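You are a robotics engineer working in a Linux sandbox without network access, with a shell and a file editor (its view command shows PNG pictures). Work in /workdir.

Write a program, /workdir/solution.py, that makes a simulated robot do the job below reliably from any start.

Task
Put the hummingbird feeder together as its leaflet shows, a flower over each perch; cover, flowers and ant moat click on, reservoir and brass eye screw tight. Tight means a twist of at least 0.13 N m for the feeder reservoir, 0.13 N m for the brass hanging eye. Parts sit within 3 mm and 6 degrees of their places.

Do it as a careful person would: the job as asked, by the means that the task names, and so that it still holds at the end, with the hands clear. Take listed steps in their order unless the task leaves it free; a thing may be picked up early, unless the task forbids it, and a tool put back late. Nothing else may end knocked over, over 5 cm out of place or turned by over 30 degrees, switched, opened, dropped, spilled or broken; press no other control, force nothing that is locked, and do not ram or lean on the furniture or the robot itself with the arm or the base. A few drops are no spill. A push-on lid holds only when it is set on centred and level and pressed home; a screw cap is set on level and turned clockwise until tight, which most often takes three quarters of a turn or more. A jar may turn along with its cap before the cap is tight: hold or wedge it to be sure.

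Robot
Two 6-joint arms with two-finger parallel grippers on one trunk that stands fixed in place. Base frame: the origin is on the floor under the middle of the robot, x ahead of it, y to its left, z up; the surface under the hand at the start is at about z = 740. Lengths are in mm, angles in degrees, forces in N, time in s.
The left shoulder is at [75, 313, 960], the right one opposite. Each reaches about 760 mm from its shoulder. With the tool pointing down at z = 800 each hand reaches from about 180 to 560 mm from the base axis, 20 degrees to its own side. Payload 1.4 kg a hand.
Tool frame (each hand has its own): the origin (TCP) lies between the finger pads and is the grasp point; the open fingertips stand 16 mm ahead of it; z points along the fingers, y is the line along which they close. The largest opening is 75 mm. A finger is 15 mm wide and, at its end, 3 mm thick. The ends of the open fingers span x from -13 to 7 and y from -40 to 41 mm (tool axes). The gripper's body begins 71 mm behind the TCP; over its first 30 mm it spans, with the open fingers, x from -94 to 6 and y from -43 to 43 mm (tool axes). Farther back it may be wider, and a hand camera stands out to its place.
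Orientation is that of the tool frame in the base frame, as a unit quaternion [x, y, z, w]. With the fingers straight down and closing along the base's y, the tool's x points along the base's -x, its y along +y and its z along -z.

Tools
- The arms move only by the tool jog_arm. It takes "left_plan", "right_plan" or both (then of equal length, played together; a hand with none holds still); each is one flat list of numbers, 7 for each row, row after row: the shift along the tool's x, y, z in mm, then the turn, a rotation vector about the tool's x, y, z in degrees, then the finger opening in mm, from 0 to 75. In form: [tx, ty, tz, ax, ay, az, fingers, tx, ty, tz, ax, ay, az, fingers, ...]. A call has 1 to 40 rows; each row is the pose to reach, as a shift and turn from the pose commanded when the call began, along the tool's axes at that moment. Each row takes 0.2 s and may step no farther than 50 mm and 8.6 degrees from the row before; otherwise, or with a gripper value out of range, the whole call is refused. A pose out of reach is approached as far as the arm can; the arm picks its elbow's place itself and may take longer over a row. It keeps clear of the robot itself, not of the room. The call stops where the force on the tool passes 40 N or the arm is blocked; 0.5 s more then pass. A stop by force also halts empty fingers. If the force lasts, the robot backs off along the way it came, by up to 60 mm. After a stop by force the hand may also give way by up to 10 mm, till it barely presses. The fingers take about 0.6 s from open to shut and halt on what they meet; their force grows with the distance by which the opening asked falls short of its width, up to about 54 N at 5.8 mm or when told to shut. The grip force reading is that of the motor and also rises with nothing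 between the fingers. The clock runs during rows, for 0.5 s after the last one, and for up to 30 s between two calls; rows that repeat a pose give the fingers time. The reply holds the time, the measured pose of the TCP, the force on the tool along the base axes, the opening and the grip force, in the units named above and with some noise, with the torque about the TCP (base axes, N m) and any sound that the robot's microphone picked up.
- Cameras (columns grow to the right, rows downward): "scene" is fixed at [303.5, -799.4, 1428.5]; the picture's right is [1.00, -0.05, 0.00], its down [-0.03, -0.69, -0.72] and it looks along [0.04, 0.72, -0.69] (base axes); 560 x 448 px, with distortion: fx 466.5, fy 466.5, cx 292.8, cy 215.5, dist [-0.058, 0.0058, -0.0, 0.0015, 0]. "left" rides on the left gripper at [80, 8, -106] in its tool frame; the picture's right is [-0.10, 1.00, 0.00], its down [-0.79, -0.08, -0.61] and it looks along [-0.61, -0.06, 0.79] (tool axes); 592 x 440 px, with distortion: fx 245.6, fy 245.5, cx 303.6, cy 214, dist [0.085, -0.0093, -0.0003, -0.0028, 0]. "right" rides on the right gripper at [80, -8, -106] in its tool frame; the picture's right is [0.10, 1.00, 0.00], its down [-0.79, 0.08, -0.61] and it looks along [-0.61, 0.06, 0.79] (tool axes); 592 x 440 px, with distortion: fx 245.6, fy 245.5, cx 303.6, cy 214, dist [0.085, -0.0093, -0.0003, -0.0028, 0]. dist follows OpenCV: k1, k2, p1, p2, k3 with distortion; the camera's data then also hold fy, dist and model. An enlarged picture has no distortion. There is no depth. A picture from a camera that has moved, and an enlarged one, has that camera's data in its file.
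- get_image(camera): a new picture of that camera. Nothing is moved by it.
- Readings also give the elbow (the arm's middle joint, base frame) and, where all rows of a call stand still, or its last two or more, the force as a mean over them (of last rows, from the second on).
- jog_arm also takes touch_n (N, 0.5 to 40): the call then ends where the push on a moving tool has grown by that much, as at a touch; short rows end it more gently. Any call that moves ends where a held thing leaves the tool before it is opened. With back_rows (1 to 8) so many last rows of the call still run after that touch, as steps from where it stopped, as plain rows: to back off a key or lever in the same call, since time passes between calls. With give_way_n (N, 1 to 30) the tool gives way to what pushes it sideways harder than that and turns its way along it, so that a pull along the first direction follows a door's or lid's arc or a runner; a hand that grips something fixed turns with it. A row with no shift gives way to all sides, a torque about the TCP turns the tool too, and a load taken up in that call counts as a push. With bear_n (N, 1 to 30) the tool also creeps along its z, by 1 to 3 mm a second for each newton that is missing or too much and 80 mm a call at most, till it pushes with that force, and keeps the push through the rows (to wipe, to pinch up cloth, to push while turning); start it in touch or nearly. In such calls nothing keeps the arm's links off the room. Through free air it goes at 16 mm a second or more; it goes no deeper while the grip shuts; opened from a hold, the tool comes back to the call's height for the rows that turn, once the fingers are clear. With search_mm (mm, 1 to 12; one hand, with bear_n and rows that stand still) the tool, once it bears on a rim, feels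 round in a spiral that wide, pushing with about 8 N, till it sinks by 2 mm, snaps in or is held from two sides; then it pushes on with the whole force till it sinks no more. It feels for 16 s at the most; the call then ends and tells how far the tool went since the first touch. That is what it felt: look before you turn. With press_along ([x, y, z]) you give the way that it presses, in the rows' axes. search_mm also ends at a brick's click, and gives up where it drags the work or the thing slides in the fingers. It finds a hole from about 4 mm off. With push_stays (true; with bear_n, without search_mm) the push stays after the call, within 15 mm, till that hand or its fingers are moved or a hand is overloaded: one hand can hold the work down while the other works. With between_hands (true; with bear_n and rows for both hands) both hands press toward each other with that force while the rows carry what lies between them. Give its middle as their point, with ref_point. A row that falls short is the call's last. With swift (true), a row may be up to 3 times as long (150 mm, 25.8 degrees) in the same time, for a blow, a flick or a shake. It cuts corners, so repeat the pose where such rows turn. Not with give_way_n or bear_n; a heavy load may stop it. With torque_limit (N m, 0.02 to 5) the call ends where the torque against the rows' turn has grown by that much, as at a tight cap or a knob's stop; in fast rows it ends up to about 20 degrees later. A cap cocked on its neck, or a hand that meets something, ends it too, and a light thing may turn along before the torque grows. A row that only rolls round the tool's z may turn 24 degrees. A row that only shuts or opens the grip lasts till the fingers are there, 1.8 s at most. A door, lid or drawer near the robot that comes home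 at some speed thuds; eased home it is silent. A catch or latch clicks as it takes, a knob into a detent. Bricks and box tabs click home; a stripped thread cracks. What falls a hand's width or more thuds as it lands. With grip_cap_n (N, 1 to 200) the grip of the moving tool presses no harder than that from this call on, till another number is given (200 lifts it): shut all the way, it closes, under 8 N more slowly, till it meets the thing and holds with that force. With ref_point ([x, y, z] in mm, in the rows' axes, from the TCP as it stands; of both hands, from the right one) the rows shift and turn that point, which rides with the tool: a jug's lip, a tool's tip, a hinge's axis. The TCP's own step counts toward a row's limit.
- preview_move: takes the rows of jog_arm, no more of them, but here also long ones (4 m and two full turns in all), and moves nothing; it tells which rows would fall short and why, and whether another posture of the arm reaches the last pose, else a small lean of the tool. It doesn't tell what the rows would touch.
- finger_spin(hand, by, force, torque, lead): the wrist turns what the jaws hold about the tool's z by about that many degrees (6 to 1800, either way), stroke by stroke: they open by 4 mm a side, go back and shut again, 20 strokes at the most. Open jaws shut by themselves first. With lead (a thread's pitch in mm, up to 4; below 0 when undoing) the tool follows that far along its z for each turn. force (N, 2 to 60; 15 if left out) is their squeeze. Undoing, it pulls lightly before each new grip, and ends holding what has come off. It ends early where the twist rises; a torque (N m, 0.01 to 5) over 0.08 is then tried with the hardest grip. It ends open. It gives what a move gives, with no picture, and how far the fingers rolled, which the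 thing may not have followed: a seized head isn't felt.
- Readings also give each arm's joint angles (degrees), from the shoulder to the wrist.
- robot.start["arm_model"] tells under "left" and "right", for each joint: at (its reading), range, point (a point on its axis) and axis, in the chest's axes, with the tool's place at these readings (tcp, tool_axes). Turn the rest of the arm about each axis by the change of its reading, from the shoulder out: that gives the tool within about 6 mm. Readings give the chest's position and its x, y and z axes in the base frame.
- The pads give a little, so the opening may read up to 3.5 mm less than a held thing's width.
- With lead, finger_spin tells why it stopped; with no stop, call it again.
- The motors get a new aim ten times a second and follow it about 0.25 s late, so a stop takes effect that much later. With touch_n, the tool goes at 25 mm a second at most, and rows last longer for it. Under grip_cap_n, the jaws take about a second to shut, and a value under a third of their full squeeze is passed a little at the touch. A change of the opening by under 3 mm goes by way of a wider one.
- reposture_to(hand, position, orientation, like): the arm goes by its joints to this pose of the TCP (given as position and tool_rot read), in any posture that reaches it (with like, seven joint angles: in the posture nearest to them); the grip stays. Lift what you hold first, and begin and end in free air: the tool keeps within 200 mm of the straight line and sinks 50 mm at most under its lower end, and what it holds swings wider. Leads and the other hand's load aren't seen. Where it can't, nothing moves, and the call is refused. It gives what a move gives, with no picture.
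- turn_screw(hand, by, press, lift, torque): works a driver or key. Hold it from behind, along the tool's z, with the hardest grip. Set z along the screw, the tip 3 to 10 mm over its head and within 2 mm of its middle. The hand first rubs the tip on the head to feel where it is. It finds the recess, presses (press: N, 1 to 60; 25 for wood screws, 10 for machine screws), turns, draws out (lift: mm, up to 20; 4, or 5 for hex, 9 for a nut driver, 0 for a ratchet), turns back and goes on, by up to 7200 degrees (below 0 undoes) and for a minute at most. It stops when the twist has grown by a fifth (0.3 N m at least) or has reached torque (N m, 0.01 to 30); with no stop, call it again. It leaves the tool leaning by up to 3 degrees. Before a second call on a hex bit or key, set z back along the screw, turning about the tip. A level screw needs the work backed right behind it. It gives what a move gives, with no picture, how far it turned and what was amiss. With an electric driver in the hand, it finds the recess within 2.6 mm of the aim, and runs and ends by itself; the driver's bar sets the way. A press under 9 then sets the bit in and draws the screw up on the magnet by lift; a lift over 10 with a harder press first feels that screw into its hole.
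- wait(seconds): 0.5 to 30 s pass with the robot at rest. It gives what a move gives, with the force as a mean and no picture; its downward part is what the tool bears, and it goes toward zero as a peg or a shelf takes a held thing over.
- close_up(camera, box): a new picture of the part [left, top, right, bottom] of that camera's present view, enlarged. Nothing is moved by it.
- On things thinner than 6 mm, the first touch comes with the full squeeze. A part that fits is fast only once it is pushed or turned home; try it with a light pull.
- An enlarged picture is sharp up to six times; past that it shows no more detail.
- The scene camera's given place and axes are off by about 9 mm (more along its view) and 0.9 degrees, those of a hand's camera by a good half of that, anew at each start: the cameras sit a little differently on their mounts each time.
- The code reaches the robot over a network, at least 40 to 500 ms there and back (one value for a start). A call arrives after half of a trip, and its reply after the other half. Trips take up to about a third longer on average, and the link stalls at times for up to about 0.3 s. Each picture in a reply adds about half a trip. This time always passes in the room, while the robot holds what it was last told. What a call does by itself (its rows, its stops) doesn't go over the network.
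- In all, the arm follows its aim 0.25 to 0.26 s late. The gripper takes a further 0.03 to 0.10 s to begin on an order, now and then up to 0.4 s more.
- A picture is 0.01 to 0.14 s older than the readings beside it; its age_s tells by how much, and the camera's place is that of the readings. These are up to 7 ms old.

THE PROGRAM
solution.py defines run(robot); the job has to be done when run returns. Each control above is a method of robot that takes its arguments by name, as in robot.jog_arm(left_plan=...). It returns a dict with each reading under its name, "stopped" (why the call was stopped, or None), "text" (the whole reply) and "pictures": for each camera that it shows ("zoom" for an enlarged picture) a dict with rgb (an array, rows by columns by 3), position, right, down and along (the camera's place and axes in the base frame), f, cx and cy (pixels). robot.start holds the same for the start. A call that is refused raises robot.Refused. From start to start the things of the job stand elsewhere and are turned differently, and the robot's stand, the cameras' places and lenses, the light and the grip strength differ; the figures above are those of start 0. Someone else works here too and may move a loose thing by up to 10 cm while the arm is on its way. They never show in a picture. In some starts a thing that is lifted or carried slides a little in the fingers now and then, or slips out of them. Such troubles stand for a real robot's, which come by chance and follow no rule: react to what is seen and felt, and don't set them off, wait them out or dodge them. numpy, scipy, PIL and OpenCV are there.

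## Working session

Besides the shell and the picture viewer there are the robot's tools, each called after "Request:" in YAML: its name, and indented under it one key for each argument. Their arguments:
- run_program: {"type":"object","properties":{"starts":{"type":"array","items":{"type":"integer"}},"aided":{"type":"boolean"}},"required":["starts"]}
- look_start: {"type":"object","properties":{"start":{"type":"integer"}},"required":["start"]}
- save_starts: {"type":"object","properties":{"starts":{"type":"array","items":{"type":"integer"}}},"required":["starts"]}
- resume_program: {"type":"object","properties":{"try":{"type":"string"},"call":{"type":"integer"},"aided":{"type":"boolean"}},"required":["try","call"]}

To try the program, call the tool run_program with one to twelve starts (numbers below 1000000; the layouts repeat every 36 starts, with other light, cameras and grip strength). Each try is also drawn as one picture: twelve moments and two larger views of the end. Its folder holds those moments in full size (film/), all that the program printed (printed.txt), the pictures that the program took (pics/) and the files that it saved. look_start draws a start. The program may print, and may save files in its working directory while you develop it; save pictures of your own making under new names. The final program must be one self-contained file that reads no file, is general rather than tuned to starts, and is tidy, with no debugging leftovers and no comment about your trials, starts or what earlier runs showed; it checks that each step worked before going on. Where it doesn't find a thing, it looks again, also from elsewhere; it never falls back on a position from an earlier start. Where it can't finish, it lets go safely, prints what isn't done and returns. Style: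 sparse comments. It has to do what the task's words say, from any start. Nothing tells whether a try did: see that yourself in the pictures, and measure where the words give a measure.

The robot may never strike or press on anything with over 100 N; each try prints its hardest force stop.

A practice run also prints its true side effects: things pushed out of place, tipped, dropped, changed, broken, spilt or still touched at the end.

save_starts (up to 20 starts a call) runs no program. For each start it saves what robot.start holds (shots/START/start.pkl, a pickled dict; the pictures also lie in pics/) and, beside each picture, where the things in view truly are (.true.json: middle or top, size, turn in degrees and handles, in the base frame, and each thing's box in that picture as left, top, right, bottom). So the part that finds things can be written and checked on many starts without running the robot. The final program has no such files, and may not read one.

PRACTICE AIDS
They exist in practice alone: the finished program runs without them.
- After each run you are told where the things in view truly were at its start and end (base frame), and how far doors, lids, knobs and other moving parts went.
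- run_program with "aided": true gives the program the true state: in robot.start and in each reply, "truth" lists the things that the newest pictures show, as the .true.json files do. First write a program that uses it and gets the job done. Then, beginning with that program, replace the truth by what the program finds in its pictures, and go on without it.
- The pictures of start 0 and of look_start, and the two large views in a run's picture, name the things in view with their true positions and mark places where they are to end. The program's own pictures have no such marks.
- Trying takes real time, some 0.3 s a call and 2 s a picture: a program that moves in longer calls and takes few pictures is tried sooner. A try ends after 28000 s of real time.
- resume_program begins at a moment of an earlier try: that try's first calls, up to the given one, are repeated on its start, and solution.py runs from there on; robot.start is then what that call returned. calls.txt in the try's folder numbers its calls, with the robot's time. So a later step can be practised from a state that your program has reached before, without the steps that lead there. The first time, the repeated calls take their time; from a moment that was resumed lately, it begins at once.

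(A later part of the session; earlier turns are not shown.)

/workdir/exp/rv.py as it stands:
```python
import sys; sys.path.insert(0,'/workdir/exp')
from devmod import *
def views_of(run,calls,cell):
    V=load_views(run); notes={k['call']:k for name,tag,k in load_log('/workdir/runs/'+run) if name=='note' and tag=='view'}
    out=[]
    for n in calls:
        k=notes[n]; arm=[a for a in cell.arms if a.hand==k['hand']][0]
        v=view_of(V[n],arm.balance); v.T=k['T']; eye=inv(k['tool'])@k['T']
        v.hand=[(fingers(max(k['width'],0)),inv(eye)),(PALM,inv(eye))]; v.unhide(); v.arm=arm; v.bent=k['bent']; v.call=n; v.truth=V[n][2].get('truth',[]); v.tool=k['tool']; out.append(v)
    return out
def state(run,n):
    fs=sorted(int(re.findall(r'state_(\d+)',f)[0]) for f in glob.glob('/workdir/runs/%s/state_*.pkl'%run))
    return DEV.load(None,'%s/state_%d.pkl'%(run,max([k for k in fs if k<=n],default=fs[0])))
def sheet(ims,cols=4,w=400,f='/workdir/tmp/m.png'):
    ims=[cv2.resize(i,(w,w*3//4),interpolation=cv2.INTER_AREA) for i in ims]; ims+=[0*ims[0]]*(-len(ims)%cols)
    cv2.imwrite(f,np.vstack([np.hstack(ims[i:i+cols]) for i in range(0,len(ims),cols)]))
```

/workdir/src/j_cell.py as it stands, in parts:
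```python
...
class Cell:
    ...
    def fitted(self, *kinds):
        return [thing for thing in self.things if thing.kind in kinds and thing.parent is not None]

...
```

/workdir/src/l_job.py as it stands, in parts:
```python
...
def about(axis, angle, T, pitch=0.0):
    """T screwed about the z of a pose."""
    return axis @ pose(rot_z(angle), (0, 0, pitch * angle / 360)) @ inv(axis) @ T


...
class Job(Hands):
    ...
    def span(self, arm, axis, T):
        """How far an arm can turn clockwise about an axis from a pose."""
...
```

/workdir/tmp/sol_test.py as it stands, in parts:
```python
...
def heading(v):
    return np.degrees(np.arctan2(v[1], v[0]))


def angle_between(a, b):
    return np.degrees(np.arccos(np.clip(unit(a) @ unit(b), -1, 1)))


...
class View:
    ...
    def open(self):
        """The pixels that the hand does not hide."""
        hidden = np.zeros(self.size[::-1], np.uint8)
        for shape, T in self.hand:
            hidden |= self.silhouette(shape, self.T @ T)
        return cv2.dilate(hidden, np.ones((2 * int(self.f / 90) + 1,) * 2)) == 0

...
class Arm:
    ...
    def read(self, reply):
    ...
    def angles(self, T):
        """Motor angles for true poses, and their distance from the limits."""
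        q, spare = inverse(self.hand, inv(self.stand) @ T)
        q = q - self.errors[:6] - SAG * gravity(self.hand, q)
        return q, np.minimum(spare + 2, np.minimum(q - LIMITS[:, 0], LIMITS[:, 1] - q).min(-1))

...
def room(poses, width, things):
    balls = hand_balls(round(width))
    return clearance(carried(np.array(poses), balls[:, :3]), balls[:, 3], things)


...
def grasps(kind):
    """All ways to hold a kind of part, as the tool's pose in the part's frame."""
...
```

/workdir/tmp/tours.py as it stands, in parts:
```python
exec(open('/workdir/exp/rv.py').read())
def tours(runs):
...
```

Request:
run_program:
  starts: [37,39,40,41,44,45,47,49,50,53,54,55]
  aided: true

```text
start 37: the program ran to its end; ended at 1541 s after 1224 calls; force stops 1, the hardest at 40 N; side effects: none; picture: runs/047_start37/film.png
truly, at the start (base frame, mm): feeder base middle [575.0, -79.0, 754.0], turned -108.0 degrees; perch middle [366.0, -132.0, 747.0], turned -74.0 degrees; perch middle [669.0, -287.0, 747.0], turned -78.0 degrees; perch middle [607.0, -492.0, 747.0], turned 176.0 degrees; perch middle [350.0, -349.0, 747.0], turned -86.0 degrees; rubber gasket middle [462.0, 286.0, 743.0], turned -6.0 degrees; feeder cover middle [389.0, 63.0, 756.0], turned -10.0 degrees; feeder flower middle [351.0, -242.0, 750.0], turned 179.0 degrees; feeder flower middle [680.0, -388.0, 750.0], turned 72.0 degrees; feeder flower middle [536.0, -221.0, 750.0], turned -170.0 degrees; feeder flower middle [455.0, -577.0, 750.0], turned 39.0 degrees; feeder reservoir middle [690.0, 157.0, 802.0], turned -132.0 degrees; ant moat middle [573.0, 239.0, 761.0], turned 84.0 degrees; brass hanging eye middle [529.0, 299.0, 761.0], turned 37.0 degrees;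 drying board middle [495.0, -385.0, 749.0], turned -90.0 degrees; bottle stand middle [585.0, 100.0, 748.0], turned -90.0 degrees
truly, at the end (base frame, mm): feeder base middle [380.0, 52.0, 754.0], turned -114.0 degrees; perch middle [457.0, 17.0, 758.0], turned -27.0 degrees; perch middle [345.0, -25.0, 757.0], turned -114.0 degrees; perch middle [302.0, 87.0, 757.0], turned 156.0 degrees; perch middle [414.0, 130.0, 757.0], turned 66.0 degrees; rubber gasket middle [379.0, 52.0, 778.0], turned -74.0 degrees; feeder cover middle [380.0, 52.0, 778.0], turned -23.0 degrees; feeder flower middle [363.0, 14.0, 775.0], turned 136.0 degrees; feeder flower middle [417.0, 36.0, 775.0], turned 146.0 degrees; feeder flower middle [342.0, 68.0, 775.0], turned -154.0 degrees; feeder flower middle [396.0, 90.0, 775.0], turned 137.0 degrees; feeder reservoir middle [380.0, 52.0, 843.0], turned 111.0 degrees; ant moat middle [380.0, 52.0, 917.0], turned -107.0 degrees; brass hanging eye middle [380.0, 52.0, 951.0], turned 32.0 degrees; drying board middle [495.0, -385.0, 749.0], turned -90.0 degrees
Starting over from a new look: stopped in row 2 (right hand): the force on the tool passed its limit at 40 N (the readings are from after the stop); the commanded pose is now the measured one
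The feeder is assembled.
end 1224 calls 1541 s, cpu 307

start 39: the program ran to its end; ended at 1587 s after 830 calls; force stops 0; side effects: none; picture: runs/047_start39/film.png
truly, at the start (base frame, mm): feeder base middle [402.0, 4.0, 754.0], turned -120.0 degrees; perch middle [246.0, 23.0, 747.0], turned 1.0 degrees; perch middle [235.0, -75.0, 747.0], turned -80.0 degrees; perch middle [247.0, -290.0, 751.0], turned -172.0 degrees; perch middle [512.0, -430.0, 747.0], turned 101.0 degrees; rubber gasket middle [653.0, 221.0, 743.0], turned -62.0 degrees; feeder cover middle [333.0, 204.0, 756.0], turned 99.0 degrees; feeder flower middle [419.0, -201.0, 749.0], turned -138.0 degrees; feeder flower middle [543.0, -77.0, 750.0], turned -2.0 degrees; feeder flower middle [568.0, -238.0, 750.0], turned 104.0 degrees; feeder flower middle [564.0, -173.0, 750.0], turned -141.0 degrees; feeder reservoir middle [277.0, 333.0, 802.0], turned 69.0 degrees; ant moat middle [558.0, 365.0, 761.0], turned -109.0 degrees; brass hanging eye middle [435.0, 438.0, 761.0], turned -20.0 degrees; drying board middle [354.0, -311.0, 749.0], turned -78.0 degrees; bottle stand middle [485.0, 200.0, 748.0], turned -90.0 degrees
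truly, at the end (base frame, mm): feeder base middle [318.0, 58.0, 754.0], turned 150.0 degrees; perch middle [392.0, 15.0, 757.0], turned -30.0 degrees; perch middle [244.0, 100.0, 757.0], turned 150.0 degrees; perch middle [247.0, -290.0, 751.0], turned -172.0 degrees; perch middle [361.0, 131.0, 757.0], turned 60.0 degrees; rubber gasket middle [653.0, 221.0, 743.0], turned -62.0 degrees; feeder cover middle [318.0, 58.0, 778.0], turned -27.0 degrees; feeder flower middle [419.0, -201.0, 749.0], turned -138.0 degrees; feeder flower middle [543.0, -77.0, 750.0], turned -2.0 degrees; feeder flower middle [568.0, -238.0, 750.0], turned 104.0 degrees; feeder flower middle [564.0, -173.0, 750.0], turned -141.0 degrees; feeder reservoir middle [277.0, 333.0, 802.0], turned 69.0 degrees; ant moat middle [558.0, 365.0, 761.0], turned -109.0 degrees; brass hanging eye middle [435.0, 438.0, 761.0], turned -20.0 degrees; drying board middle [354.0, -311.0, 749.0], turned -78.0 degrees; bottle stand middle [485.0, 200.0, 748.0], turned -90.0 degrees
Starting over from a new look: no way was found to take the perch
Starting over from a new look: no way was found to take the perch
Starting over from a new look: no way was found to take the perch
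Starting over from a new look: no way was found to take the perch
Starting over from a new look: no way was found to take the perch
Starting over from a new look: no way was found to take the perch
Starting over from a new look: no way was found to take the perch
Starting over from a new look: no way was found to take the perch
Not done: perch, flower, gasket, reservoir, moat, eye
end 830 calls 1587 s, cpu 443

start 40: the program ran to its end; ended at 2043 s after 1349 calls; force stops 0; side effects: none; picture: runs/047_start40/film.png
truly, at the start (base frame, mm): feeder base middle [537.0, -82.0, 754.0], turned 21.0 degrees; perch middle [578.0, -235.0, 754.0], turned 115.0 degrees; perch middle [375.0, -99.0, 747.0], turned -63.0 degrees; perch middle [598.0, -465.0, 747.0], turned -144.0 degrees; perch middle [351.0, -205.0, 747.0], turned -93.0 degrees; rubber gasket middle [492.0, 71.0, 743.0], turned 172.0 degrees; feeder cover middle [421.0, 184.0, 756.0], turned -101.0 degrees; feeder flower middle [352.0, -502.0, 750.0], turned 6.0 degrees; feeder flower middle [405.0, -421.0, 749.0], turned -4.0 degrees; feeder flower middle [456.0, -525.0, 750.0], turned -70.0 degrees; feeder flower middle [640.0, -231.0, 750.0], turned 69.0 degrees; feeder reservoir middle [477.0, 420.0, 802.0], turned 54.0 degrees; ant moat middle [553.0, 308.0, 761.0], turned -50.0 degrees; brass hanging eye middle [653.0, 108.0, 761.0], turned -125.0 degrees; drying board middle [495.0, -335.0, 749.0], turned -90.0 degrees; bottle stand middle [585.0, 150.0, 748.0], turned -90.0 degrees
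truly, at the end (base frame, mm): feeder base middle [386.0, 226.0, 754.0], turned 5.0 degrees; perch middle [393.0, 141.0, 757.0], turned -85.0 degrees; perch middle [302.0, 219.0, 757.0], turned -175.0 degrees; perch middle [471.0, 232.0, 757.0], turned 5.0 degrees; perch middle [380.0, 310.0, 757.0], turned 95.0 degrees; rubber gasket middle [386.0, 225.0, 778.0], turned -29.0 degrees; feeder cover middle [386.0, 226.0, 778.0], turned -88.0 degrees; feeder flower middle [345.0, 224.0, 775.0], turned 72.0 degrees; feeder flower middle [388.0, 185.0, 775.0], turned -78.0 degrees; feeder flower middle [427.0, 227.0, 775.0], turned 12.0 degrees; feeder flower middle [385.0, 266.0, 775.0], turned 142.0 degrees; feeder reservoir middle [386.0, 226.0, 843.0], turned 126.0 degrees; ant moat middle [386.0, 226.0, 917.0], turned -104.0 degrees; brass hanging eye middle [386.0, 226.0, 951.0], turned -141.0 degrees; drying board middle [495.0, -335.0, 749.0], turned -90.0 degrees
Starting over from a new look: the reservoir slipped out of the fingers
Starting over from a new look: the reservoir is not where it was
Starting over from a new look: the reservoir is not where it was
Starting over from a new look: the reservoir is not where it was
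Starting over from a new look: the reservoir is not where it was
The feeder is assembled.
end 1348 calls 2043 s, cpu 412

start 41: the program ran to its end; ended at 1364 s after 1020 calls; force stops 0; side effects: none; picture: runs/047_start41/film.png
truly, at the start (base frame, mm): feeder base middle [528.0, 137.0, 754.0], turned 79.0 degrees; perch middle [637.0, -58.0, 747.0], turned -142.0 degrees; perch middle [342.0, -191.0, 747.0], turned -133.0 degrees; perch middle [518.0, -357.0, 747.0], turned -170.0 degrees; perch middle [359.0, -43.0, 747.0], turned 81.0 degrees; rubber gasket middle [494.0, 502.0, 743.0], turned -49.0 degrees; feeder cover middle [417.0, 341.0, 756.0], turned -102.0 degrees; feeder flower middle [392.0, -349.0, 750.0], turned 48.0 degrees; feeder flower middle [396.0, -118.0, 750.0], turned -50.0 degrees; feeder flower middle [627.0, 6.0, 750.0], turned 9.0 degrees; feeder flower middle [351.0, 14.0, 750.0], turned 102.0 degrees; feeder reservoir middle [354.0, 158.0, 802.0], turned 41.0 degrees; ant moat middle [461.0, 594.0, 761.0], turned 71.0 degrees; brass hanging eye middle [640.0, 432.0, 761.0], turned 82.0 degrees; bottle stand middle [585.0, 350.0, 748.0], turned -90.0 degrees; drying board middle [495.0, -135.0, 749.0], turned -90.0 degrees
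truly, at the end (base frame, mm): feeder base middle [399.0, 152.0, 754.0], turned 33.0 degrees; perch middle [327.0, 106.0, 757.0], turned -147.0 degrees; perch middle [443.0, 80.0, 758.0], turned -60.0 degrees; perch middle [470.0, 197.0, 758.0], turned 31.0 degrees; perch middle [353.0, 224.0, 757.0], turned 123.0 degrees; rubber gasket middle [399.0, 151.0, 778.0], turned -139.0 degrees; feeder cover middle [399.0, 152.0, 778.0], turned -59.0 degrees; feeder flower middle [378.0, 187.0, 775.0], turned -110.0 degrees; feeder flower middle [363.0, 131.0, 775.0], turned -39.0 degrees; feeder flower middle [420.0, 117.0, 775.0], turned -130.0 degrees; feeder flower middle [434.0, 173.0, 775.0], turned 121.0 degrees; feeder reservoir middle [399.0, 152.0, 843.0], turned -19.0 degrees; ant moat middle [399.0, 152.0, 917.0], turned -27.0 degrees; brass hanging eye middle [399.0, 152.0, 951.0], turned 4.0 degrees; bottle stand middle [585.0, 350.0, 748.0], turned -90.0 degrees
The feeder is assembled.
end 1020 calls 1364 s, cpu 254

start 44: the program ran to its end; ended at 1405 s after 1146 calls; force stops 0; side effects: none; picture: runs/047_start44/film.png
truly, at the start (base frame, mm): feeder base middle [422.0, -93.0, 754.0], turned 75.0 degrees; perch middle [578.0, -76.0, 747.0], turned 14.0 degrees; perch middle [641.0, -174.0, 747.0], turned -28.0 degrees; perch middle [623.0, 2.0, 747.0], turned 148.0 degrees; perch middle [344.0, -401.0, 747.0], turned -68.0 degrees; rubber gasket middle [371.0, 261.0, 743.0], turned -174.0 degrees; feeder cover middle [371.0, 145.0, 756.0], turned -28.0 degrees; feeder flower middle [402.0, -547.0, 750.0], turned 43.0 degrees; feeder flower middle [530.0, 36.0, 750.0], turned 86.0 degrees; feeder flower middle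 [387.0, -265.0, 750.0], turned 146.0 degrees; feeder flower middle [634.0, -242.0, 750.0], turned 20.0 degrees; feeder reservoir middle [371.0, 357.0, 802.0], turned -137.0 degrees; ant moat middle [639.0, 247.0, 761.0], turned -160.0 degrees; brass hanging eye middle [509.0, 88.0, 761.0], turned 155.0 degrees; bottle stand middle [585.0, 150.0, 748.0], turned -90.0 degrees; drying board middle [495.0, -335.0, 749.0], turned -90.0 degrees
truly, at the end (base frame, mm): feeder base middle [392.0, 75.0, 754.0], turned -111.0 degrees; perch middle [312.0, 105.0, 757.0], turned 159.0 degrees; perch middle [422.0, 155.0, 757.0], turned 69.0 degrees; perch middle [362.0, -4.0, 757.0], turned -111.0 degrees; perch middle [471.0, 45.0, 757.0], turned -21.0 degrees; rubber gasket middle [392.0, 76.0, 778.0], turned 84.0 degrees; feeder cover middle [392.0, 75.0, 778.0], turned 69.0 degrees; feeder flower middle [354.0, 90.0, 775.0], turned -71.0 degrees; feeder flower middle [377.0, 37.0, 775.0], turned -161.0 degrees; feeder flower middle [430.0, 61.0, 775.0], turned -71.0 degrees; feeder flower middle [407.0, 114.0, 775.0], turned -1.0 degrees; feeder reservoir middle [392.0, 75.0, 843.0], turned 142.0 degrees; ant moat middle [392.0, 75.0, 917.0], turned -112.0 degrees; brass hanging eye middle [392.0, 75.0, 954.0], turned 71.0 degrees; drying board middle [495.0, -335.0, 749.0], turned -90.0 degrees
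Starting over from a new look: the base is not where it was
Starting over from a new look: no hand can turn the eye here
Starting over from a new look: no hand can turn the eye here
Starting over from a new look: no hand can turn the eye here
Starting over from a new look: no hand can turn the eye here
Starting over from a new look: no hand can turn the eye here
Starting over from a new look: no hand can turn the eye here
Starting over from a new look: no hand can turn the eye here
Not done: eye
end 1144 calls 1405 s, cpu 348

start 45: the program ran to its end; ended at 1948 s after 1356 calls; force stops 0; side effects: none; picture: runs/047_start45/film.png
truly, at the start (base frame, mm): feeder base middle [487.0, -64.0, 754.0], turned 32.0 degrees; perch middle [268.0, -168.0, 747.0], turned -81.0 degrees; perch middle [531.0, -361.0, 747.0], turned 19.0 degrees; perch middle [254.0, -292.0, 747.0], turned -139.0 degrees; perch middle [295.0, -450.0, 751.0], turned 73.0 degrees; rubber gasket middle [458.0, 344.0, 743.0], turned 156.0 degrees; feeder cover middle [338.0, 158.0, 756.0], turned 151.0 degrees; feeder flower middle [324.0, -52.0, 750.0], turned -72.0 degrees; feeder flower middle [315.0, 26.0, 750.0], turned 30.0 degrees; feeder flower middle [240.0, -489.0, 750.0], turned -46.0 degrees; feeder flower middle [263.0, -57.0, 750.0], turned 97.0 degrees; feeder reservoir middle [454.0, 314.0, 802.0], turned 15.0 degrees; ant moat middle [648.0, 308.0, 761.0], turned 35.0 degrees; brass hanging eye middle [272.0, 276.0, 761.0], turned 63.0 degrees; bottle stand middle [485.0, 150.0, 748.0], turned -90.0 degrees; drying board middle [395.0, -335.0, 749.0], turned -90.0 degrees
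truly, at the end (base frame, mm): feeder base middle [297.0, 70.0, 754.0], turned 105.0 degrees; perch middle [276.0, 152.0, 757.0], turned 105.0 degrees; perch middle [319.0, -12.0, 757.0], turned -75.0 degrees; perch middle [379.0, 92.0, 757.0], turned 15.0 degrees; perch middle [215.0, 49.0, 757.0], turned -165.0 degrees; rubber gasket middle [458.0, 344.0, 743.0], turned 156.0 degrees; feeder cover middle [297.0, 70.0, 778.0], turned -164.0 degrees; feeder flower middle [309.0, 31.0, 775.0], turned -4.0 degrees; feeder flower middle [258.0, 59.0, 775.0], turned 86.0 degrees; feeder flower middle [286.0, 110.0, 775.0], turned 156.0 degrees; feeder flower middle [337.0, 81.0, 775.0], turned -34.0 degrees; feeder reservoir middle [454.0, 314.0, 802.0], turned 15.0 degrees; ant moat middle [648.0, 308.0, 761.0], turned 35.0 degrees; brass hanging eye middle [272.0, 276.0, 761.0], turned 63.0 degrees; drying board middle [395.0, -335.0, 749.0], turned -90.0 degrees
Starting over from a new look: the perch did not find its hole
Starting over from a new look: the perch could not be taken
Starting over from a new look: the gasket is not where it was
Starting over from a new look: the gasket is not where it was
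Starting over from a new look: the gasket is not where it was
Starting over from a new look: no hand can get there
Starting over from a new look: the gasket is not where it was
Starting over from a new look: the gasket is not where it was
Not done: gasket, reservoir, moat, eye
end 1356 calls 1948 s, cpu 420

start 47: the program ran to its end; ended at 2532 s after 2070 calls; force stops 0; side effects: none; picture: runs/047_start47/film.png
truly, at the start (base frame, mm): feeder base middle [321.0, 63.0, 754.0], turned -163.0 degrees; perch middle [583.0, -30.0, 747.0], turned -76.0 degrees; perch middle [262.0, -87.0, 747.0], turned 74.0 degrees; perch middle [253.0, -241.0, 747.0], turned 105.0 degrees; perch middle [490.0, 2.0, 747.0], turned -21.0 degrees; rubber gasket middle [237.0, 415.0, 743.0], turned -35.0 degrees; feeder cover middle [338.0, 295.0, 756.0], turned -120.0 degrees; feeder flower middle [532.0, -102.0, 750.0], turned -96.0 degrees; feeder flower middle [282.0, -388.0, 750.0], turned -127.0 degrees; feeder flower middle [441.0, -69.0, 750.0], turned -105.0 degrees; feeder flower middle [527.0, -295.0, 750.0], turned -137.0 degrees; feeder reservoir middle [503.0, 83.0, 802.0], turned 152.0 degrees; ant moat middle [487.0, 369.0, 761.0], turned 104.0 degrees; brass hanging eye middle [524.0, 465.0, 761.0], turned 172.0 degrees; bottle stand middle [485.0, 250.0, 748.0], turned -90.0 degrees; drying board middle [395.0, -235.0, 749.0], turned -90.0 degrees
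truly, at the end (base frame, mm): feeder base middle [322.0, 182.0, 754.0], turned -36.0 degrees; perch middle [272.0, 114.0, 757.0], turned -126.0 degrees; perch middle [390.0, 132.0, 757.0], turned -36.0 degrees; perch middle [372.0, 251.0, 757.0], turned 54.0 degrees; perch middle [254.0, 233.0, 757.0], turned 144.0 degrees; rubber gasket middle [322.0, 183.0, 778.0], turned -91.0 degrees; feeder cover middle [322.0, 182.0, 778.0], turned 141.0 degrees; feeder flower middle [290.0, 208.0, 775.0], turned 91.0 degrees; feeder flower middle [348.0, 214.0, 775.0], turned 1.0 degrees; feeder flower middle [296.0, 151.0, 775.0], turned -79.0 degrees; feeder flower middle [354.0, 156.0, 775.0], turned -169.0 degrees; feeder reservoir middle [322.0, 182.0, 843.0], turned 104.0 degrees; ant moat middle [322.0, 182.0, 917.0], turned 26.0 degrees; brass hanging eye middle [322.0, 182.0, 952.0], turned -88.0 degrees; drying board middle [395.0, -235.0, 749.0], turned -90.0 degrees; bottle stand middle [485.0, 250.0, 748.0], turned -90.0 degrees
Starting over from a new look: the perch did not find its hole
Starting over from a new look: the perch did not find its hole
Starting over from a new look: the perch did not find its hole
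Starting over from a new look: no hand can turn the eye here
Starting over from a new look: no hand can turn the eye here
Starting over from a new look: no hand can turn the eye here
Starting over from a new look: no hand can turn the eye here
Starting over from a new look: no hand can turn the eye here
Not done: eye
end 2070 calls 2532 s, cpu 585

start 49: the program ran to its end; ended at 2642 s after 2017 calls; force stops 0; side effects: none; picture: runs/047_start49/film.png
truly, at the start (base frame, mm): feeder base middle [515.0, 50.0, 754.0], turned -90.0 degrees; perch middle [388.0, 27.0, 747.0], turned -36.0 degrees; perch middle [456.0, -423.0, 747.0], turned -177.0 degrees; perch middle [661.0, -211.0, 747.0], turned 22.0 degrees; perch middle [703.0, -343.0, 747.0], turned 21.0 degrees; rubber gasket middle [641.0, 154.0, 743.0], turned 89.0 degrees; feeder cover middle [440.0, 344.0, 756.0], turned 174.0 degrees; feeder flower middle [381.0, -159.0, 750.0], turned -137.0 degrees; feeder flower middle [645.0, -45.0, 750.0], turned 163.0 degrees; feeder flower middle [351.0, -287.0, 750.0], turned -83.0 degrees; feeder flower middle [337.0, -376.0, 750.0], turned -92.0 degrees; feeder reservoir middle [381.0, 121.0, 802.0], turned 164.0 degrees; ant moat middle [560.0, 428.0, 761.0], turned -1.0 degrees; brass hanging eye middle [632.0, 17.0, 761.0], turned -166.0 degrees; drying board middle [495.0, -235.0, 749.0], turned -90.0 degrees; bottle stand middle [585.0, 250.0, 748.0], turned -90.0 degrees
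truly, at the end (base frame, mm): feeder base middle [395.0, 176.0, 754.0], turned -77.0 degrees; perch middle [477.0, 196.0, 757.0], turned 13.0 degrees; perch middle [312.0, 157.0, 757.0], turned -167.0 degrees; perch middle [414.0, 94.0, 757.0], turned -77.0 degrees; perch middle [375.0, 259.0, 757.0], turned 103.0 degrees; rubber gasket middle [394.0, 176.0, 778.0], turned -17.0 degrees; feeder cover middle [395.0, 176.0, 778.0], turned 101.0 degrees; feeder flower middle [354.0, 169.0, 775.0], turned -158.0 degrees; feeder flower middle [387.0, 217.0, 775.0], turned 130.0 degrees; feeder flower middle [402.0, 136.0, 775.0], turned 70.0 degrees; feeder flower middle [435.0, 184.0, 775.0], turned -19.0 degrees; feeder reservoir middle [395.0, 176.0, 843.0], turned 166.0 degrees; ant moat middle [395.0, 176.0, 917.0], turned -41.0 degrees; brass hanging eye middle [395.0, 176.0, 954.0], turned 91.0 degrees; drying board middle [495.0, -235.0, 749.0], turned -90.0 degrees; bottle stand middle [588.0, 280.0, 748.0], turned -116.0 degrees
Starting over from a new look: the perch did not find its hole
Starting over from a new look: the perch did not find its hole
Starting over from a new look: the base is not where it was
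Starting over from a new look: the moat is not where it was
Starting over from a new look: the moat is not where it was
Starting over from a new look: the moat is not where it was
Starting over from a new look: no hand can turn the eye here
Starting over from a new look: no hand can turn the eye here
Not done: eye
end 2017 calls 2642 s, cpu 593

start 50: the program ran to its end; ended at 2086 s after 1425 calls; force stops 1, the hardest at 40 N; side effects: none; picture: runs/047_start50/film.png
truly, at the start (base frame, mm): feeder base middle [458.0, 27.0, 754.0], turned -75.0 degrees; perch middle [640.0, 100.0, 747.0], turned 142.0 degrees; perch middle [304.0, -335.0, 747.0], turned 143.0 degrees; perch middle [334.0, -427.0, 747.0], turned 176.0 degrees; perch middle [518.0, -337.0, 757.0], turned 166.0 degrees; rubber gasket middle [417.0, 476.0, 743.0], turned 55.0 degrees; feeder cover middle [363.0, 299.0, 756.0], turned 45.0 degrees; feeder flower middle [649.0, -2.0, 750.0], turned -149.0 degrees; feeder flower middle [335.0, -223.0, 750.0], turned 50.0 degrees; feeder flower middle [372.0, -108.0, 749.0], turned 44.0 degrees; feeder flower middle [283.0, -47.0, 750.0], turned 46.0 degrees; feeder reservoir middle [616.0, 298.0, 802.0], turned 35.0 degrees; ant moat middle [491.0, 496.0, 761.0], turned -61.0 degrees; brass hanging eye middle [426.0, 160.0, 761.0], turned -94.0 degrees; drying board middle [449.0, -241.0, 749.0], turned -89.0 degrees; bottle stand middle [535.0, 250.0, 748.0], turned -90.0 degrees
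truly, at the end (base frame, mm): feeder base middle [318.0, 11.0, 754.0], turned 35.0 degrees; perch middle [366.0, -59.0, 757.0], turned -55.0 degrees; perch middle [269.0, 81.0, 757.0], turned 125.0 degrees; perch middle [248.0, -38.0, 757.0], turned -145.0 degrees; perch middle [387.0, 60.0, 757.0], turned 35.0 degrees; rubber gasket middle [318.0, 11.0, 778.0], turned -39.0 degrees; feeder cover middle [318.0, 11.0, 778.0], turned 125.0 degrees; feeder flower middle [294.0, 45.0, 775.0], turned -145.0 degrees; feeder flower middle [284.0, -12.0, 775.0], turned -115.0 degrees; feeder flower middle [341.0, -23.0, 775.0], turned -26.0 degrees; feeder flower middle [351.0, 35.0, 775.0], turned 145.0 degrees; feeder reservoir middle [318.0, 11.0, 843.0], turned 58.0 degrees; ant moat middle [318.0, 11.0, 917.0], turned -174.0 degrees; brass hanging eye middle [318.0, 11.0, 951.0], turned 158.0 degrees; drying board middle [449.0, -241.0, 749.0], turned -89.0 degrees; bottle stand middle [535.0, 250.0, 748.0], turned -90.0 degrees
Starting over from a new look: the perch did not find its hole
Starting over from a new look: stopped in row 2 (right hand): the force on the tool passed its limit at 40 N (the readings are from after the stop); the commanded pose is now the measured one
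The feeder is assembled.
end 1424 calls 2085 s, cpu 377

start 53: the program ran to its end; ended at 1893 s after 1399 calls; force stops 0; side effects: none; picture: runs/047_start53/film.png
truly, at the start (base frame, mm): feeder base middle [635.0, -13.0, 754.0], turned -100.0 degrees; perch middle [692.0, -192.0, 747.0], turned 17.0 degrees; perch middle [385.0, -181.0, 747.0], turned -136.0 degrees; perch middle [435.0, -289.0, 747.0], turned -44.0 degrees; perch middle [711.0, -305.0, 747.0], turned 52.0 degrees; rubber gasket middle [414.0, -1.0, 743.0], turned 76.0 degrees; feeder cover middle [478.0, 247.0, 756.0], turned 40.0 degrees; feeder flower middle [383.0, -93.0, 750.0], turned -127.0 degrees; feeder flower middle [465.0, -60.0, 750.0], turned -63.0 degrees; feeder flower middle [393.0, -340.0, 750.0], turned 170.0 degrees; feeder flower middle [438.0, -392.0, 750.0], turned 2.0 degrees; feeder reservoir middle [671.0, 304.0, 802.0], turned 137.0 degrees; ant moat middle [684.0, 420.0, 761.0], turned -48.0 degrees; brass hanging eye middle [476.0, 10.0, 761.0], turned 36.0 degrees; drying board middle [545.0, -285.0, 749.0], turned -90.0 degrees; bottle stand middle [635.0, 200.0, 748.0], turned -90.0 degrees
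truly, at the end (base frame, mm): feeder base middle [440.0, 162.0, 754.0], turned 161.0 degrees; perch middle [521.0, 134.0, 757.0], turned -19.0 degrees; perch middle [468.0, 242.0, 757.0], turned 71.0 degrees; perch middle [360.0, 189.0, 757.0], turned 161.0 degrees; perch middle [413.0, 81.0, 757.0], turned -109.0 degrees; rubber gasket middle [440.0, 161.0, 778.0], turned 79.0 degrees; feeder cover middle [440.0, 162.0, 778.0], turned -20.0 degrees; feeder flower middle [454.0, 200.0, 775.0], turned 80.0 degrees; feeder flower middle [402.0, 176.0, 775.0], turned -29.0 degrees; feeder flower middle [426.0, 123.0, 775.0], turned 20.0 degrees; feeder flower middle [479.0, 148.0, 775.0], turned -110.0 degrees; feeder reservoir middle [440.0, 162.0, 843.0], turned 120.0 degrees; ant moat middle [440.0, 162.0, 917.0], turned -53.0 degrees; brass hanging eye middle [448.0, 24.0, 746.0], turned 80.0 degrees; drying board middle [545.0, -285.0, 749.0], turned -90.0 degrees
Starting over from a new look: the perch could not be taken
Starting over from a new look: no way was found to take the eye
Starting over from a new look: no way was found to take the eye
Starting over from a new look: no way was found to take the eye
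Starting over from a new look: no way was found to take the eye
Starting over from a new look: no way was found to take the eye
Starting over from a new look: no way was found to take the eye
Starting over from a new look: no way was found to take the eye
Not done: eye
end 1399 calls 1893 s, cpu 456

start 54: the program ran to its end; ended at 1576 s after 1073 calls; force stops 0; side effects: none; picture: runs/047_start54/film.png
truly, at the start (base frame, mm): feeder base middle [392.0, 95.0, 754.0], turned -87.0 degrees; perch middle [510.0, -114.0, 747.0], turned 163.0 degrees; perch middle [232.0, -163.0, 747.0], turned 57.0 degrees; perch middle [268.0, 7.0, 747.0], turned 55.0 degrees; perch middle [450.0, -394.0, 747.0], turned -159.0 degrees; rubber gasket middle [198.0, 101.0, 743.0], turned -37.0 degrees; feeder cover middle [248.0, 348.0, 756.0], turned -144.0 degrees; feeder flower middle [555.0, 36.0, 750.0], turned 62.0 degrees; feeder flower middle [528.0, -354.0, 750.0], turned -103.0 degrees; feeder flower middle [525.0, -50.0, 750.0], turned -69.0 degrees; feeder flower middle [189.0, -256.0, 750.0], turned -8.0 degrees; feeder reservoir middle [420.0, 397.0, 802.0], turned 148.0 degrees; ant moat middle [337.0, 544.0, 761.0], turned -102.0 degrees; brass hanging eye middle [508.0, 419.0, 761.0], turned 109.0 degrees; bottle stand middle [435.0, 300.0, 748.0], turned -90.0 degrees; drying board middle [345.0, -185.0, 749.0], turned -90.0 degrees
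truly, at the end (base frame, mm): feeder base middle [442.0, -3.0, 802.0], turned -121.0 degrees; perch middle [441.0, 47.0, 747.0], turned -94.0 degrees; perch middle [428.0, 120.0, 751.0], turned 53.0 degrees; perch middle [237.0, 33.0, 747.0], turned -26.0 degrees; perch middle [349.0, 1.0, 747.0], turned 38.0 degrees; feeder cover middle [425.0, 14.0, 796.0], turned 31.0 degrees; feeder flower middle [443.0, 37.0, 825.0], turned -91.0 degrees; feeder flower middle [367.0, -12.0, 753.0], turned -98.0 degrees; feeder flower middle [412.0, -14.0, 769.0], turned -136.0 degrees; feeder flower middle [513.0, 94.0, 749.0], turned -176.0 degrees; feeder reservoir middle [378.0, 61.0, 779.0], turned -114.0 degrees; ant moat middle [337.0, 544.0, 761.0], turned -102.0 degrees; brass hanging eye middle [508.0, 419.0, 761.0], turned 109.0 degrees; bottle stand middle [435.0, 300.0, 748.0], turned -90.0 degrees; drying board middle [344.0, -188.0, 749.0], turned -91.0 degrees
Starting over from a new look: the flower is not where it was
Starting over from a new look: the flower is not where it was
Starting over from a new look: the gasket is not where it was
Starting over from a new look: the base is not where it was
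Starting over from a new look: the base is not where it was
Starting over from a new look: the base is not to be seen
Starting over from a new look: the base is not to be seen
Starting over from a new look: the base is not to be seen
Not done: reservoir, moat, eye
end 1073 calls 1576 s, cpu 401

start 55: the program ran to its end; ended at 2316 s after 1690 calls; force stops 0; side effects: none; picture: runs/047_start55/film.png
truly, at the start (base frame, mm): feeder base middle [445.0, 52.0, 754.0], turned 89.0 degrees; perch middle [428.0, -98.0, 754.0], turned 23.0 degrees; perch middle [589.0, 13.0, 747.0], turned -167.0 degrees; perch middle [594.0, -297.0, 754.0], turned -143.0 degrees; perch middle [433.0, -455.0, 747.0], turned -90.0 degrees; rubber gasket middle [449.0, 474.0, 743.0], turned -15.0 degrees; feeder cover middle [362.0, 252.0, 756.0], turned 164.0 degrees; feeder flower middle [616.0, -40.0, 750.0], turned 169.0 degrees; feeder flower middle [374.0, -154.0, 750.0], turned 105.0 degrees; feeder flower middle [641.0, -383.0, 750.0], turned -158.0 degrees; feeder flower middle [304.0, -103.0, 750.0], turned 117.0 degrees; feeder reservoir middle [487.0, 375.0, 802.0], turned -93.0 degrees; ant moat middle [552.0, 494.0, 761.0], turned 36.0 degrees; brass hanging eye middle [337.0, 361.0, 761.0], turned 0.0 degrees; bottle stand middle [535.0, 250.0, 748.0], turned -90.0 degrees; feeder leaflet middle [765.0, 122.0, 873.0], turned -86.0 degrees
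truly, at the end (base frame, mm): feeder base middle [342.0, 53.0, 754.0], turned 22.0 degrees; perch middle [421.0, 85.0, 757.0], turned 22.0 degrees; perch middle [263.0, 21.0, 757.0], turned -158.0 degrees; perch middle [310.0, 131.0, 757.0], turned 112.0 degrees; perch middle [374.0, -26.0, 758.0], turned -70.0 degrees; rubber gasket middle [342.0, 52.0, 778.0], turned -99.0 degrees; feeder cover middle [342.0, 53.0, 778.0], turned 110.0 degrees; feeder flower middle [328.0, 91.0, 775.0], turned -121.0 degrees; feeder flower middle [356.0, 14.0, 775.0], turned -81.0 degrees; feeder flower middle [381.0, 67.0, 775.0], turned -130.0 degrees; feeder flower middle [304.0, 39.0, 775.0], turned 71.0 degrees; feeder reservoir middle [342.0, 53.0, 843.0], turned 165.0 degrees; ant moat middle [342.0, 53.0, 917.0], turned 168.0 degrees; brass hanging eye middle [342.0, 53.0, 951.0], turned -160.0 degrees; bottle stand middle [535.0, 250.0, 748.0], turned -90.0 degrees; drying board middle [507.0, -196.0, 749.0], turned -90.0 degrees
Starting over from a new look: the perch did not find its hole
Starting over from a new look: the perch did not find its hole
Starting over from a new look: the moat is not seen in the fingers
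Starting over from a new look: the eye is not where it was
The feeder is assembled.
end 1690 calls 2316 s, cpu 427
```

```bash
cd /workdir; for s in 44 47 49; do echo == $s; grep -n "TROUBLE\|regrip\|stroke eye\|turned" runs/047_start$s/say.txt | grep -A30 -B1 "stroke eye" | cut -c1-150 | sed 's/^[0-9]*://' | head -28; done
```

```text
== 44
[772 949s 207c] TROUBLE the base is not where it was locate:158 < sight:92 < enter:105 < fit_part:167 < step:375 < assemble:414
[900 1111s 255c] stroke eye 76 of [77] False [-2.2  0.2  2.6] [-0.05  0.1   0.05]
[904 1115s 256c] turned 76 False
[904 1115s 256c] TROUBLE no hand can turn the eye here regrip:252 < tighten:349 < fit_part:179 < step:375 < assemble:414
[943 1155s 274c] TROUBLE no hand can turn the eye here regrip:252 < tighten:327 < step:374 < assemble:414
[983 1206s 292c] TROUBLE no hand can turn the eye here regrip:252 < tighten:327 < step:374 < assemble:414
[1023 1256s 308c] TROUBLE no hand can turn the eye here regrip:252 < tighten:327 < step:374 < assemble:414
[1062 1301s 320c] TROUBLE no hand can turn the eye here regrip:252 < tighten:327 < step:374 < assemble:414
[1102 1349s 334c] TROUBLE no hand can turn the eye here regrip:252 < tighten:327 < step:374 < assemble:414
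[1142 1394s 348c] TROUBLE no hand can turn the eye here regrip:252 < tighten:327 < step:374 < assemble:414
== 47
[1733 2070s 376c] turned 740 True
[1806 2150s 391c] stroke eye 97 of [98] False [ 2.6 -0.5  2.3] [-0.19  0.06  0.06]
[1809 2153s 392c] turned 97 False
[1814 2164s 394c] regrip eye span 190 width 4.2 of 4.7 True
[1818 2174s 394c] stroke eye 188 of [189] False [-2.4  0.7  0.3] [-0.02 -0.03  0.05]
[1821 2177s 395c] turned 285 False
[1828 2190s 397c] regrip eye span 180 width 4.1 of 4.7 True
[1832 2199s 397c] stroke eye 174 of [175] False [-0.1 -1.8  0.1] [-0.02 -0.02  0.04]
[1835 2202s 398c] turned 460 False
[1843 2215s 400c] regrip eye span 180 width 4.0 of 4.7 True
[1847 2224s 400c] stroke eye 174 of [175] False [ 1.2 -0.5  0.1] [-0.07 -0.02  0.1 ]
[1850 2227s 401c] turned 634 False
[1857 2240s 403c] regrip eye span 190 width 4.0 of 4.7 True
[1861 2250s 403c] stroke eye 188 of [189] False [ 1.1 -1.6  1. ] [-0.1  -0.02  0.06]
[1864 2252s 403c] turned 822 False
[1872 2266s 405c] regrip eye span 170 width 4.0 of 4.7 True
[1876 2275s 405c] stroke eye 175 of [175] False [ 2.2 -2.3  1.3] [-0.07 -0.04  0.04]
[1879 2278s 406c] turned 997 False
[1887 2292s 410c] regrip eye span 160 width 4.1 of 4.7 True
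[1891 2304s 410c] stroke eye 129 of [129] False [ 2.6 -1.   1.9] [ 0.15 -0.19  0.1 ]
[1894 2307s 410c] turned 1126 False
[1894 2307s 410c] TROUBLE no hand can turn the eye here regrip:252 < tighten:349 < fit_part:179 < step:375 < assemble:414
[1948 2394s 546c] TROUBLE no hand can turn the eye here regrip:252 < tighten:327 < step:374 < assemble:414
[1990 2435s 561c] TROUBLE no hand can turn the eye here regrip:252 < tighten:327 < step:374 < assemble:414
[2029 2478s 572c] TROUBLE no hand can turn the eye here regrip:252 < tighten:327 < step:374 < assemble:414
[2068 2521s 585c] TROUBLE no hand can turn the eye here regrip:252 < tighten:327 < step:374 < assemble:414
== 49
[1522 1923s 353c] TROUBLE the base is not where it was locate:158 < sight:92 < fetch:137 < move_base:182 < arrange:361 < step:371
[1809 2387s 526c] stroke eye 97 of [98] False [ 1.5 -1.2  1.1] [-0.06 -0.19  0.06]
[1812 2390s 526c] turned 97 False
[1815 2394s 527c] TROUBLE the moat is not where it was sight_seat:58 < regrip:273 < tighten:349 < fit_part:179 < step:375 < assemble:414
[1865 2454s 543c] TROUBLE the moat is not where it was sight_seat:58 < regrip:273 < tighten:327 < step:374 < assemble:414
[1915 2516s 563c] TROUBLE the moat is not where it was sight_seat:58 < regrip:273 < tighten:327 < step:374 < assemble:414
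[1969 2582s 580c] regrip eye span 90 width 3.9 of 4.7 False
[1972 2588s 580c] stroke eye 83 of [84] False [-2.3  0.8 -0.2] [-0.03 -0.02  0.07]
[1975 2591s 580c] turned 180 False
[1975 2591s 580c] TROUBLE no hand can turn the eye here regrip:252 < tighten:349 < step:374 < assemble:414
[2015 2632s 593c] TROUBLE no hand can turn the eye here regrip:252 < tighten:327 < step:374 < assemble:414
```

```bash
cd /workdir && cat > tmp/q2.py <<'E'
exec(open('/workdir/exp/rv.py').read())
for run,n in (('047_start44',904),('047_start47',1894),('047_start49',1975)):
    c=state(run,n); e=c.fitted('eye')[0]
    print(run,e.T[:3,3].round(),'yaw',heading(e.T[:,0]).round(),'tilt',angle_between(e.T[:3,2],UP))
    for a in c.arms:
        print(' ',a.hand,'r',norm((e.T[:3,3]-a.shoulder)[:2]).round(),'err',a.errors[:6])
        for g in grasps('eye'):
            if g.lean in(-20,-10,0) and not g.cost and g.width<5:
                T=e.T@g.T; poses=np.array([about(e.T,-k,T) for k in range(0,271,30)]); q,sp=a.angles(poses)
                if sp.max()>0: print('   lean',g.lean,'span',c.span(a,e.T,T),'spare',sp.round(),'q6',q[:,5].round(), 'room',round(room(poses,60,[t for t in c.things if t.root is not c.base])))
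E
python3 tmp/q2.py; sed -n 30,66p src/e_kin.py
```

```text
047_start44 [393.  78. 930.] yaw 71.0 tilt 0.3065319072263896
  left r 400.0 err [ 0.18  0.42  0.43 -3.    1.31 -1.94]
   lean -20 span -10 spare [ -4.  11.  23.  29.  29.  22.   9.  -5. -20. -48.] q6 [ 109.   77.   46.   16.  -14.  -44.  -76. -108. -138. -166.] room 30
   lean -10 span -10 spare [  2.   7.  12.  14.  14.  11.   7.   1. -16. -46.] q6 [ 104.   74.   44.   15.  -14.  -43.  -72. -103. -134. -164.] room 30
   lean 0 span 20 spare [  6.   3.  -0.  -3.  -3.  -0.   3.   6. -12. -45.] q6 [ 100.   70.   42.   14.  -13.  -40.  -69.  -98. -130. -163.] room 30
   lean -20 span 10 spare [  9.  -5. -20. -48. -49. -21.  -4.  11.  23.  29.] q6 [ -76. -108. -138. -166.  167.  139.  109.   77.   46.   16.] room 30
   lean -10 span 10 spare [  7.   1. -16. -46. -47. -17.   2.   7.  12.  14.] q6 [ -72. -103. -134. -164.  165.  135.  104.   74.   44.   15.] room 30
   lean 0 span -10 spare [  3.   6. -12. -45. -46. -13.   6.   3.  -0.  -3.] q6 [ -69.  -98. -130. -163.  164.  131.  100.   70.   42.   14.] room 30
  right r 503.0 err [ 0.05  0.07  0.78 -1.    0.5  -0.33]
   lean -20 span 60 spare [ 14.  17.   8. -10. -20. -28. -42. -55. -31. -24.] q6 [ -21.    8.   38.   69.  101.  131.  160. -173. -145. -115.] room 30
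   lean -20 span -10 spare [-42. -55. -31. -24. -15.  -2.  14.  17.   8. -10.] q6 [ 160. -173. -145. -115.  -83.  -52.  -21.    8.   38.   69.] room 30
047_start47 [306. 147. 933.] yaw -102.0 tilt 0.3838043025651564
  left r 290.0 err [-0.57  0.3   0.43 -1.79 -0.71  0.11]
   lean -20 span 10 spare [  9.  -3. -16. -45. -52. -25.  -6.   5.  16.  23.] q6 [ -73. -104. -134. -163.  170.  143.  115.   85.   53.   20.] room 22
   lean -10 span 10 spare [  7.   1.  -9. -42. -50. -19.  -0.   5.  10.  13.] q6 [ -66.  -96. -127. -160.  168.  137.  108.   78.   48.   18.] room 30
   lean 0 span -10 spare [  3.   4.  -2. -38. -48. -13.   4.   3.   2.   1.] q6 [ -61.  -88. -120. -156.  166.  131.  100.   71.   44.   17.] room 30
   lean -20 span -10 spare [ -6.   5.  17.  24.  24.  19.   8.  -4. -16. -45.] q6 [ 116.   85.   53.   20.  -12.  -42.  -73. -104. -134. -163.] room 20
   lean -10 span -10 spare [ -0.   5.  10.  13.  13.  11.   6.   1.  -9. -42.] q6 [ 108.   78.   48.   18.  -11.  -39.  -67.  -96. -127. -160.] room 30
   lean 0 span 20 spare [  4.   4.   3.   2.   2.   2.   3.   4.  -2. -38.] q6 [ 101.   72.   44.   16.  -10.  -35.  -61.  -89. -120. -156.] room 30
  right r 510.0 err [-0.75 -0.23  0.61  2.03 -1.29  1.23]
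047_start49 [397. 178. 934.] yaw -121.0 tilt 0.7449647430257671
  left r 359.0 err [-0.28 -0.02  0.19  2.33  0.35 -1.02]
   lean -20 span -10 spare [ -2. -17. -43. -54. -26.  -6.   6.  16.  23.  24.] q6 [-106. -135. -161.  172.  144.  113.   80.   49.   20.   -9.] room 30
   lean -10 span -10 spare [  1. -12. -41. -53. -21.   0.   5.   9.  12.  12.] q6 [-100. -130. -159.  171.  139.  107.   75.   47.   19.   -9.] room 30
   lean 0 span 10 spare [  4.  -7. -39. -52. -16.   6.   4.   2.  -0.  -1.] q6 [ -95. -125. -157.  170.  134.  101.   71.   44.   18.   -8.] room 30
   lean -20 span 160 spare [  5.  15.  22.  24.  19.  10.  -1. -17. -44. -54.] q6 [  80.   49.   20.   -9.  -41.  -74. -106. -135. -162.  172.] room 30
   lean -10 span -10 spare [  4.   8.  11.  12.  10.   7.   2. -12. -41. -52.] q6 [  75.   47.   19.   -9.  -38.  -69. -100. -130. -159.  170.] room 30
   lean 0 span -10 spare [  3.   0.  -1.  -1.   1.   3.   5.  -7. -39. -51.] q6 [  71.   44.   18.   -8.  -35.  -64.  -95. -125. -157.  169.] room 30
  right r 585.0 err [-0.01 -0.42  0.3  -2.68 -0.29 -0.57]
        places.append(T[..., :3, 3] * m[:3])
    return T @ FLANGE * np.outer(m, m), np.stack(axes, -2), np.stack(places, -2)


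def inverse(hand, T):
    """Joint angles for tool poses T[..., 4, 4], and how many degrees they keep from their limits."""
    m = MIRROR[hand]
    wrist = T * np.outer(m, m) @ inv(FLANGE)
    x, y, z = np.moveaxis(wrist[..., :3, 3] - SHOULDER, -1, 0)
    q0 = -np.degrees(np.arctan2(y, x))
    R = spins(2, q0) @ wrist
    pitch = np.arctan2(R[..., 0, 1], R[..., 2, 1]) + np.pi
    r, z = np.hypot(x, y) - 20 - 74 * np.sin(pitch), z - 74 * np.cos(pitch)
    upper, lower, kink = 264, np.hypot(60, 245), np.arctan2(60, 245)
    bend = np.arccos(np.clip((r * r + z * z - upper ** 2 - lower ** 2) / (2 * upper * lower), -1, 1))
    q1 = np.arctan2(r, z) - np.arctan2(lower * np.sin(bend), upper + lower * np.cos(bend))
    q = np.degrees(np.stack([np.radians(q0), q1, bend + kink, pitch - q1 - bend - kink,
                             np.arccos(np.clip(R[..., 1, 1], -1, 1)), np.arctan2(-R[..., 1, 0], R[..., 1, 2])], -1))
    spare = np.minimum(q - LIMITS[:, 0], LIMITS[:, 1] - q).min(-1)
    return q, np.minimum(spare, np.minimum(np.degrees(bend) - 12, 70 - np.abs(q[..., 4] - 90)))


def leverage(axes, places, point):
    """The nudge at a point per degree about each axis, as columns."""
    return np.vstack([np.radians(np.cross(axes, point - places)).T, axes.T])


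def gravity(hand, q):
    """The torque of the arm's own weight on each joint, in N m."""
    T, axes, places = forward(hand, q)
    hand_middle = T[..., :3, 3] + T[..., :3, :3] @ (-44, 0, -110)
    masses = ((1, 1.2, places[..., 1:3, :].mean(-2)), (2, 0.9, places[..., 2:4, :].mean(-2)),
              (4, 0.8, places[..., 4, :]), (5, 0.9, hand_middle))
    return sum(kg * (np.arange(6) <= last) * np.sum(np.cross(at[..., None, :] - places, -0.00981 * UP) * axes, -1)
               for last, kg, at in masses)
```

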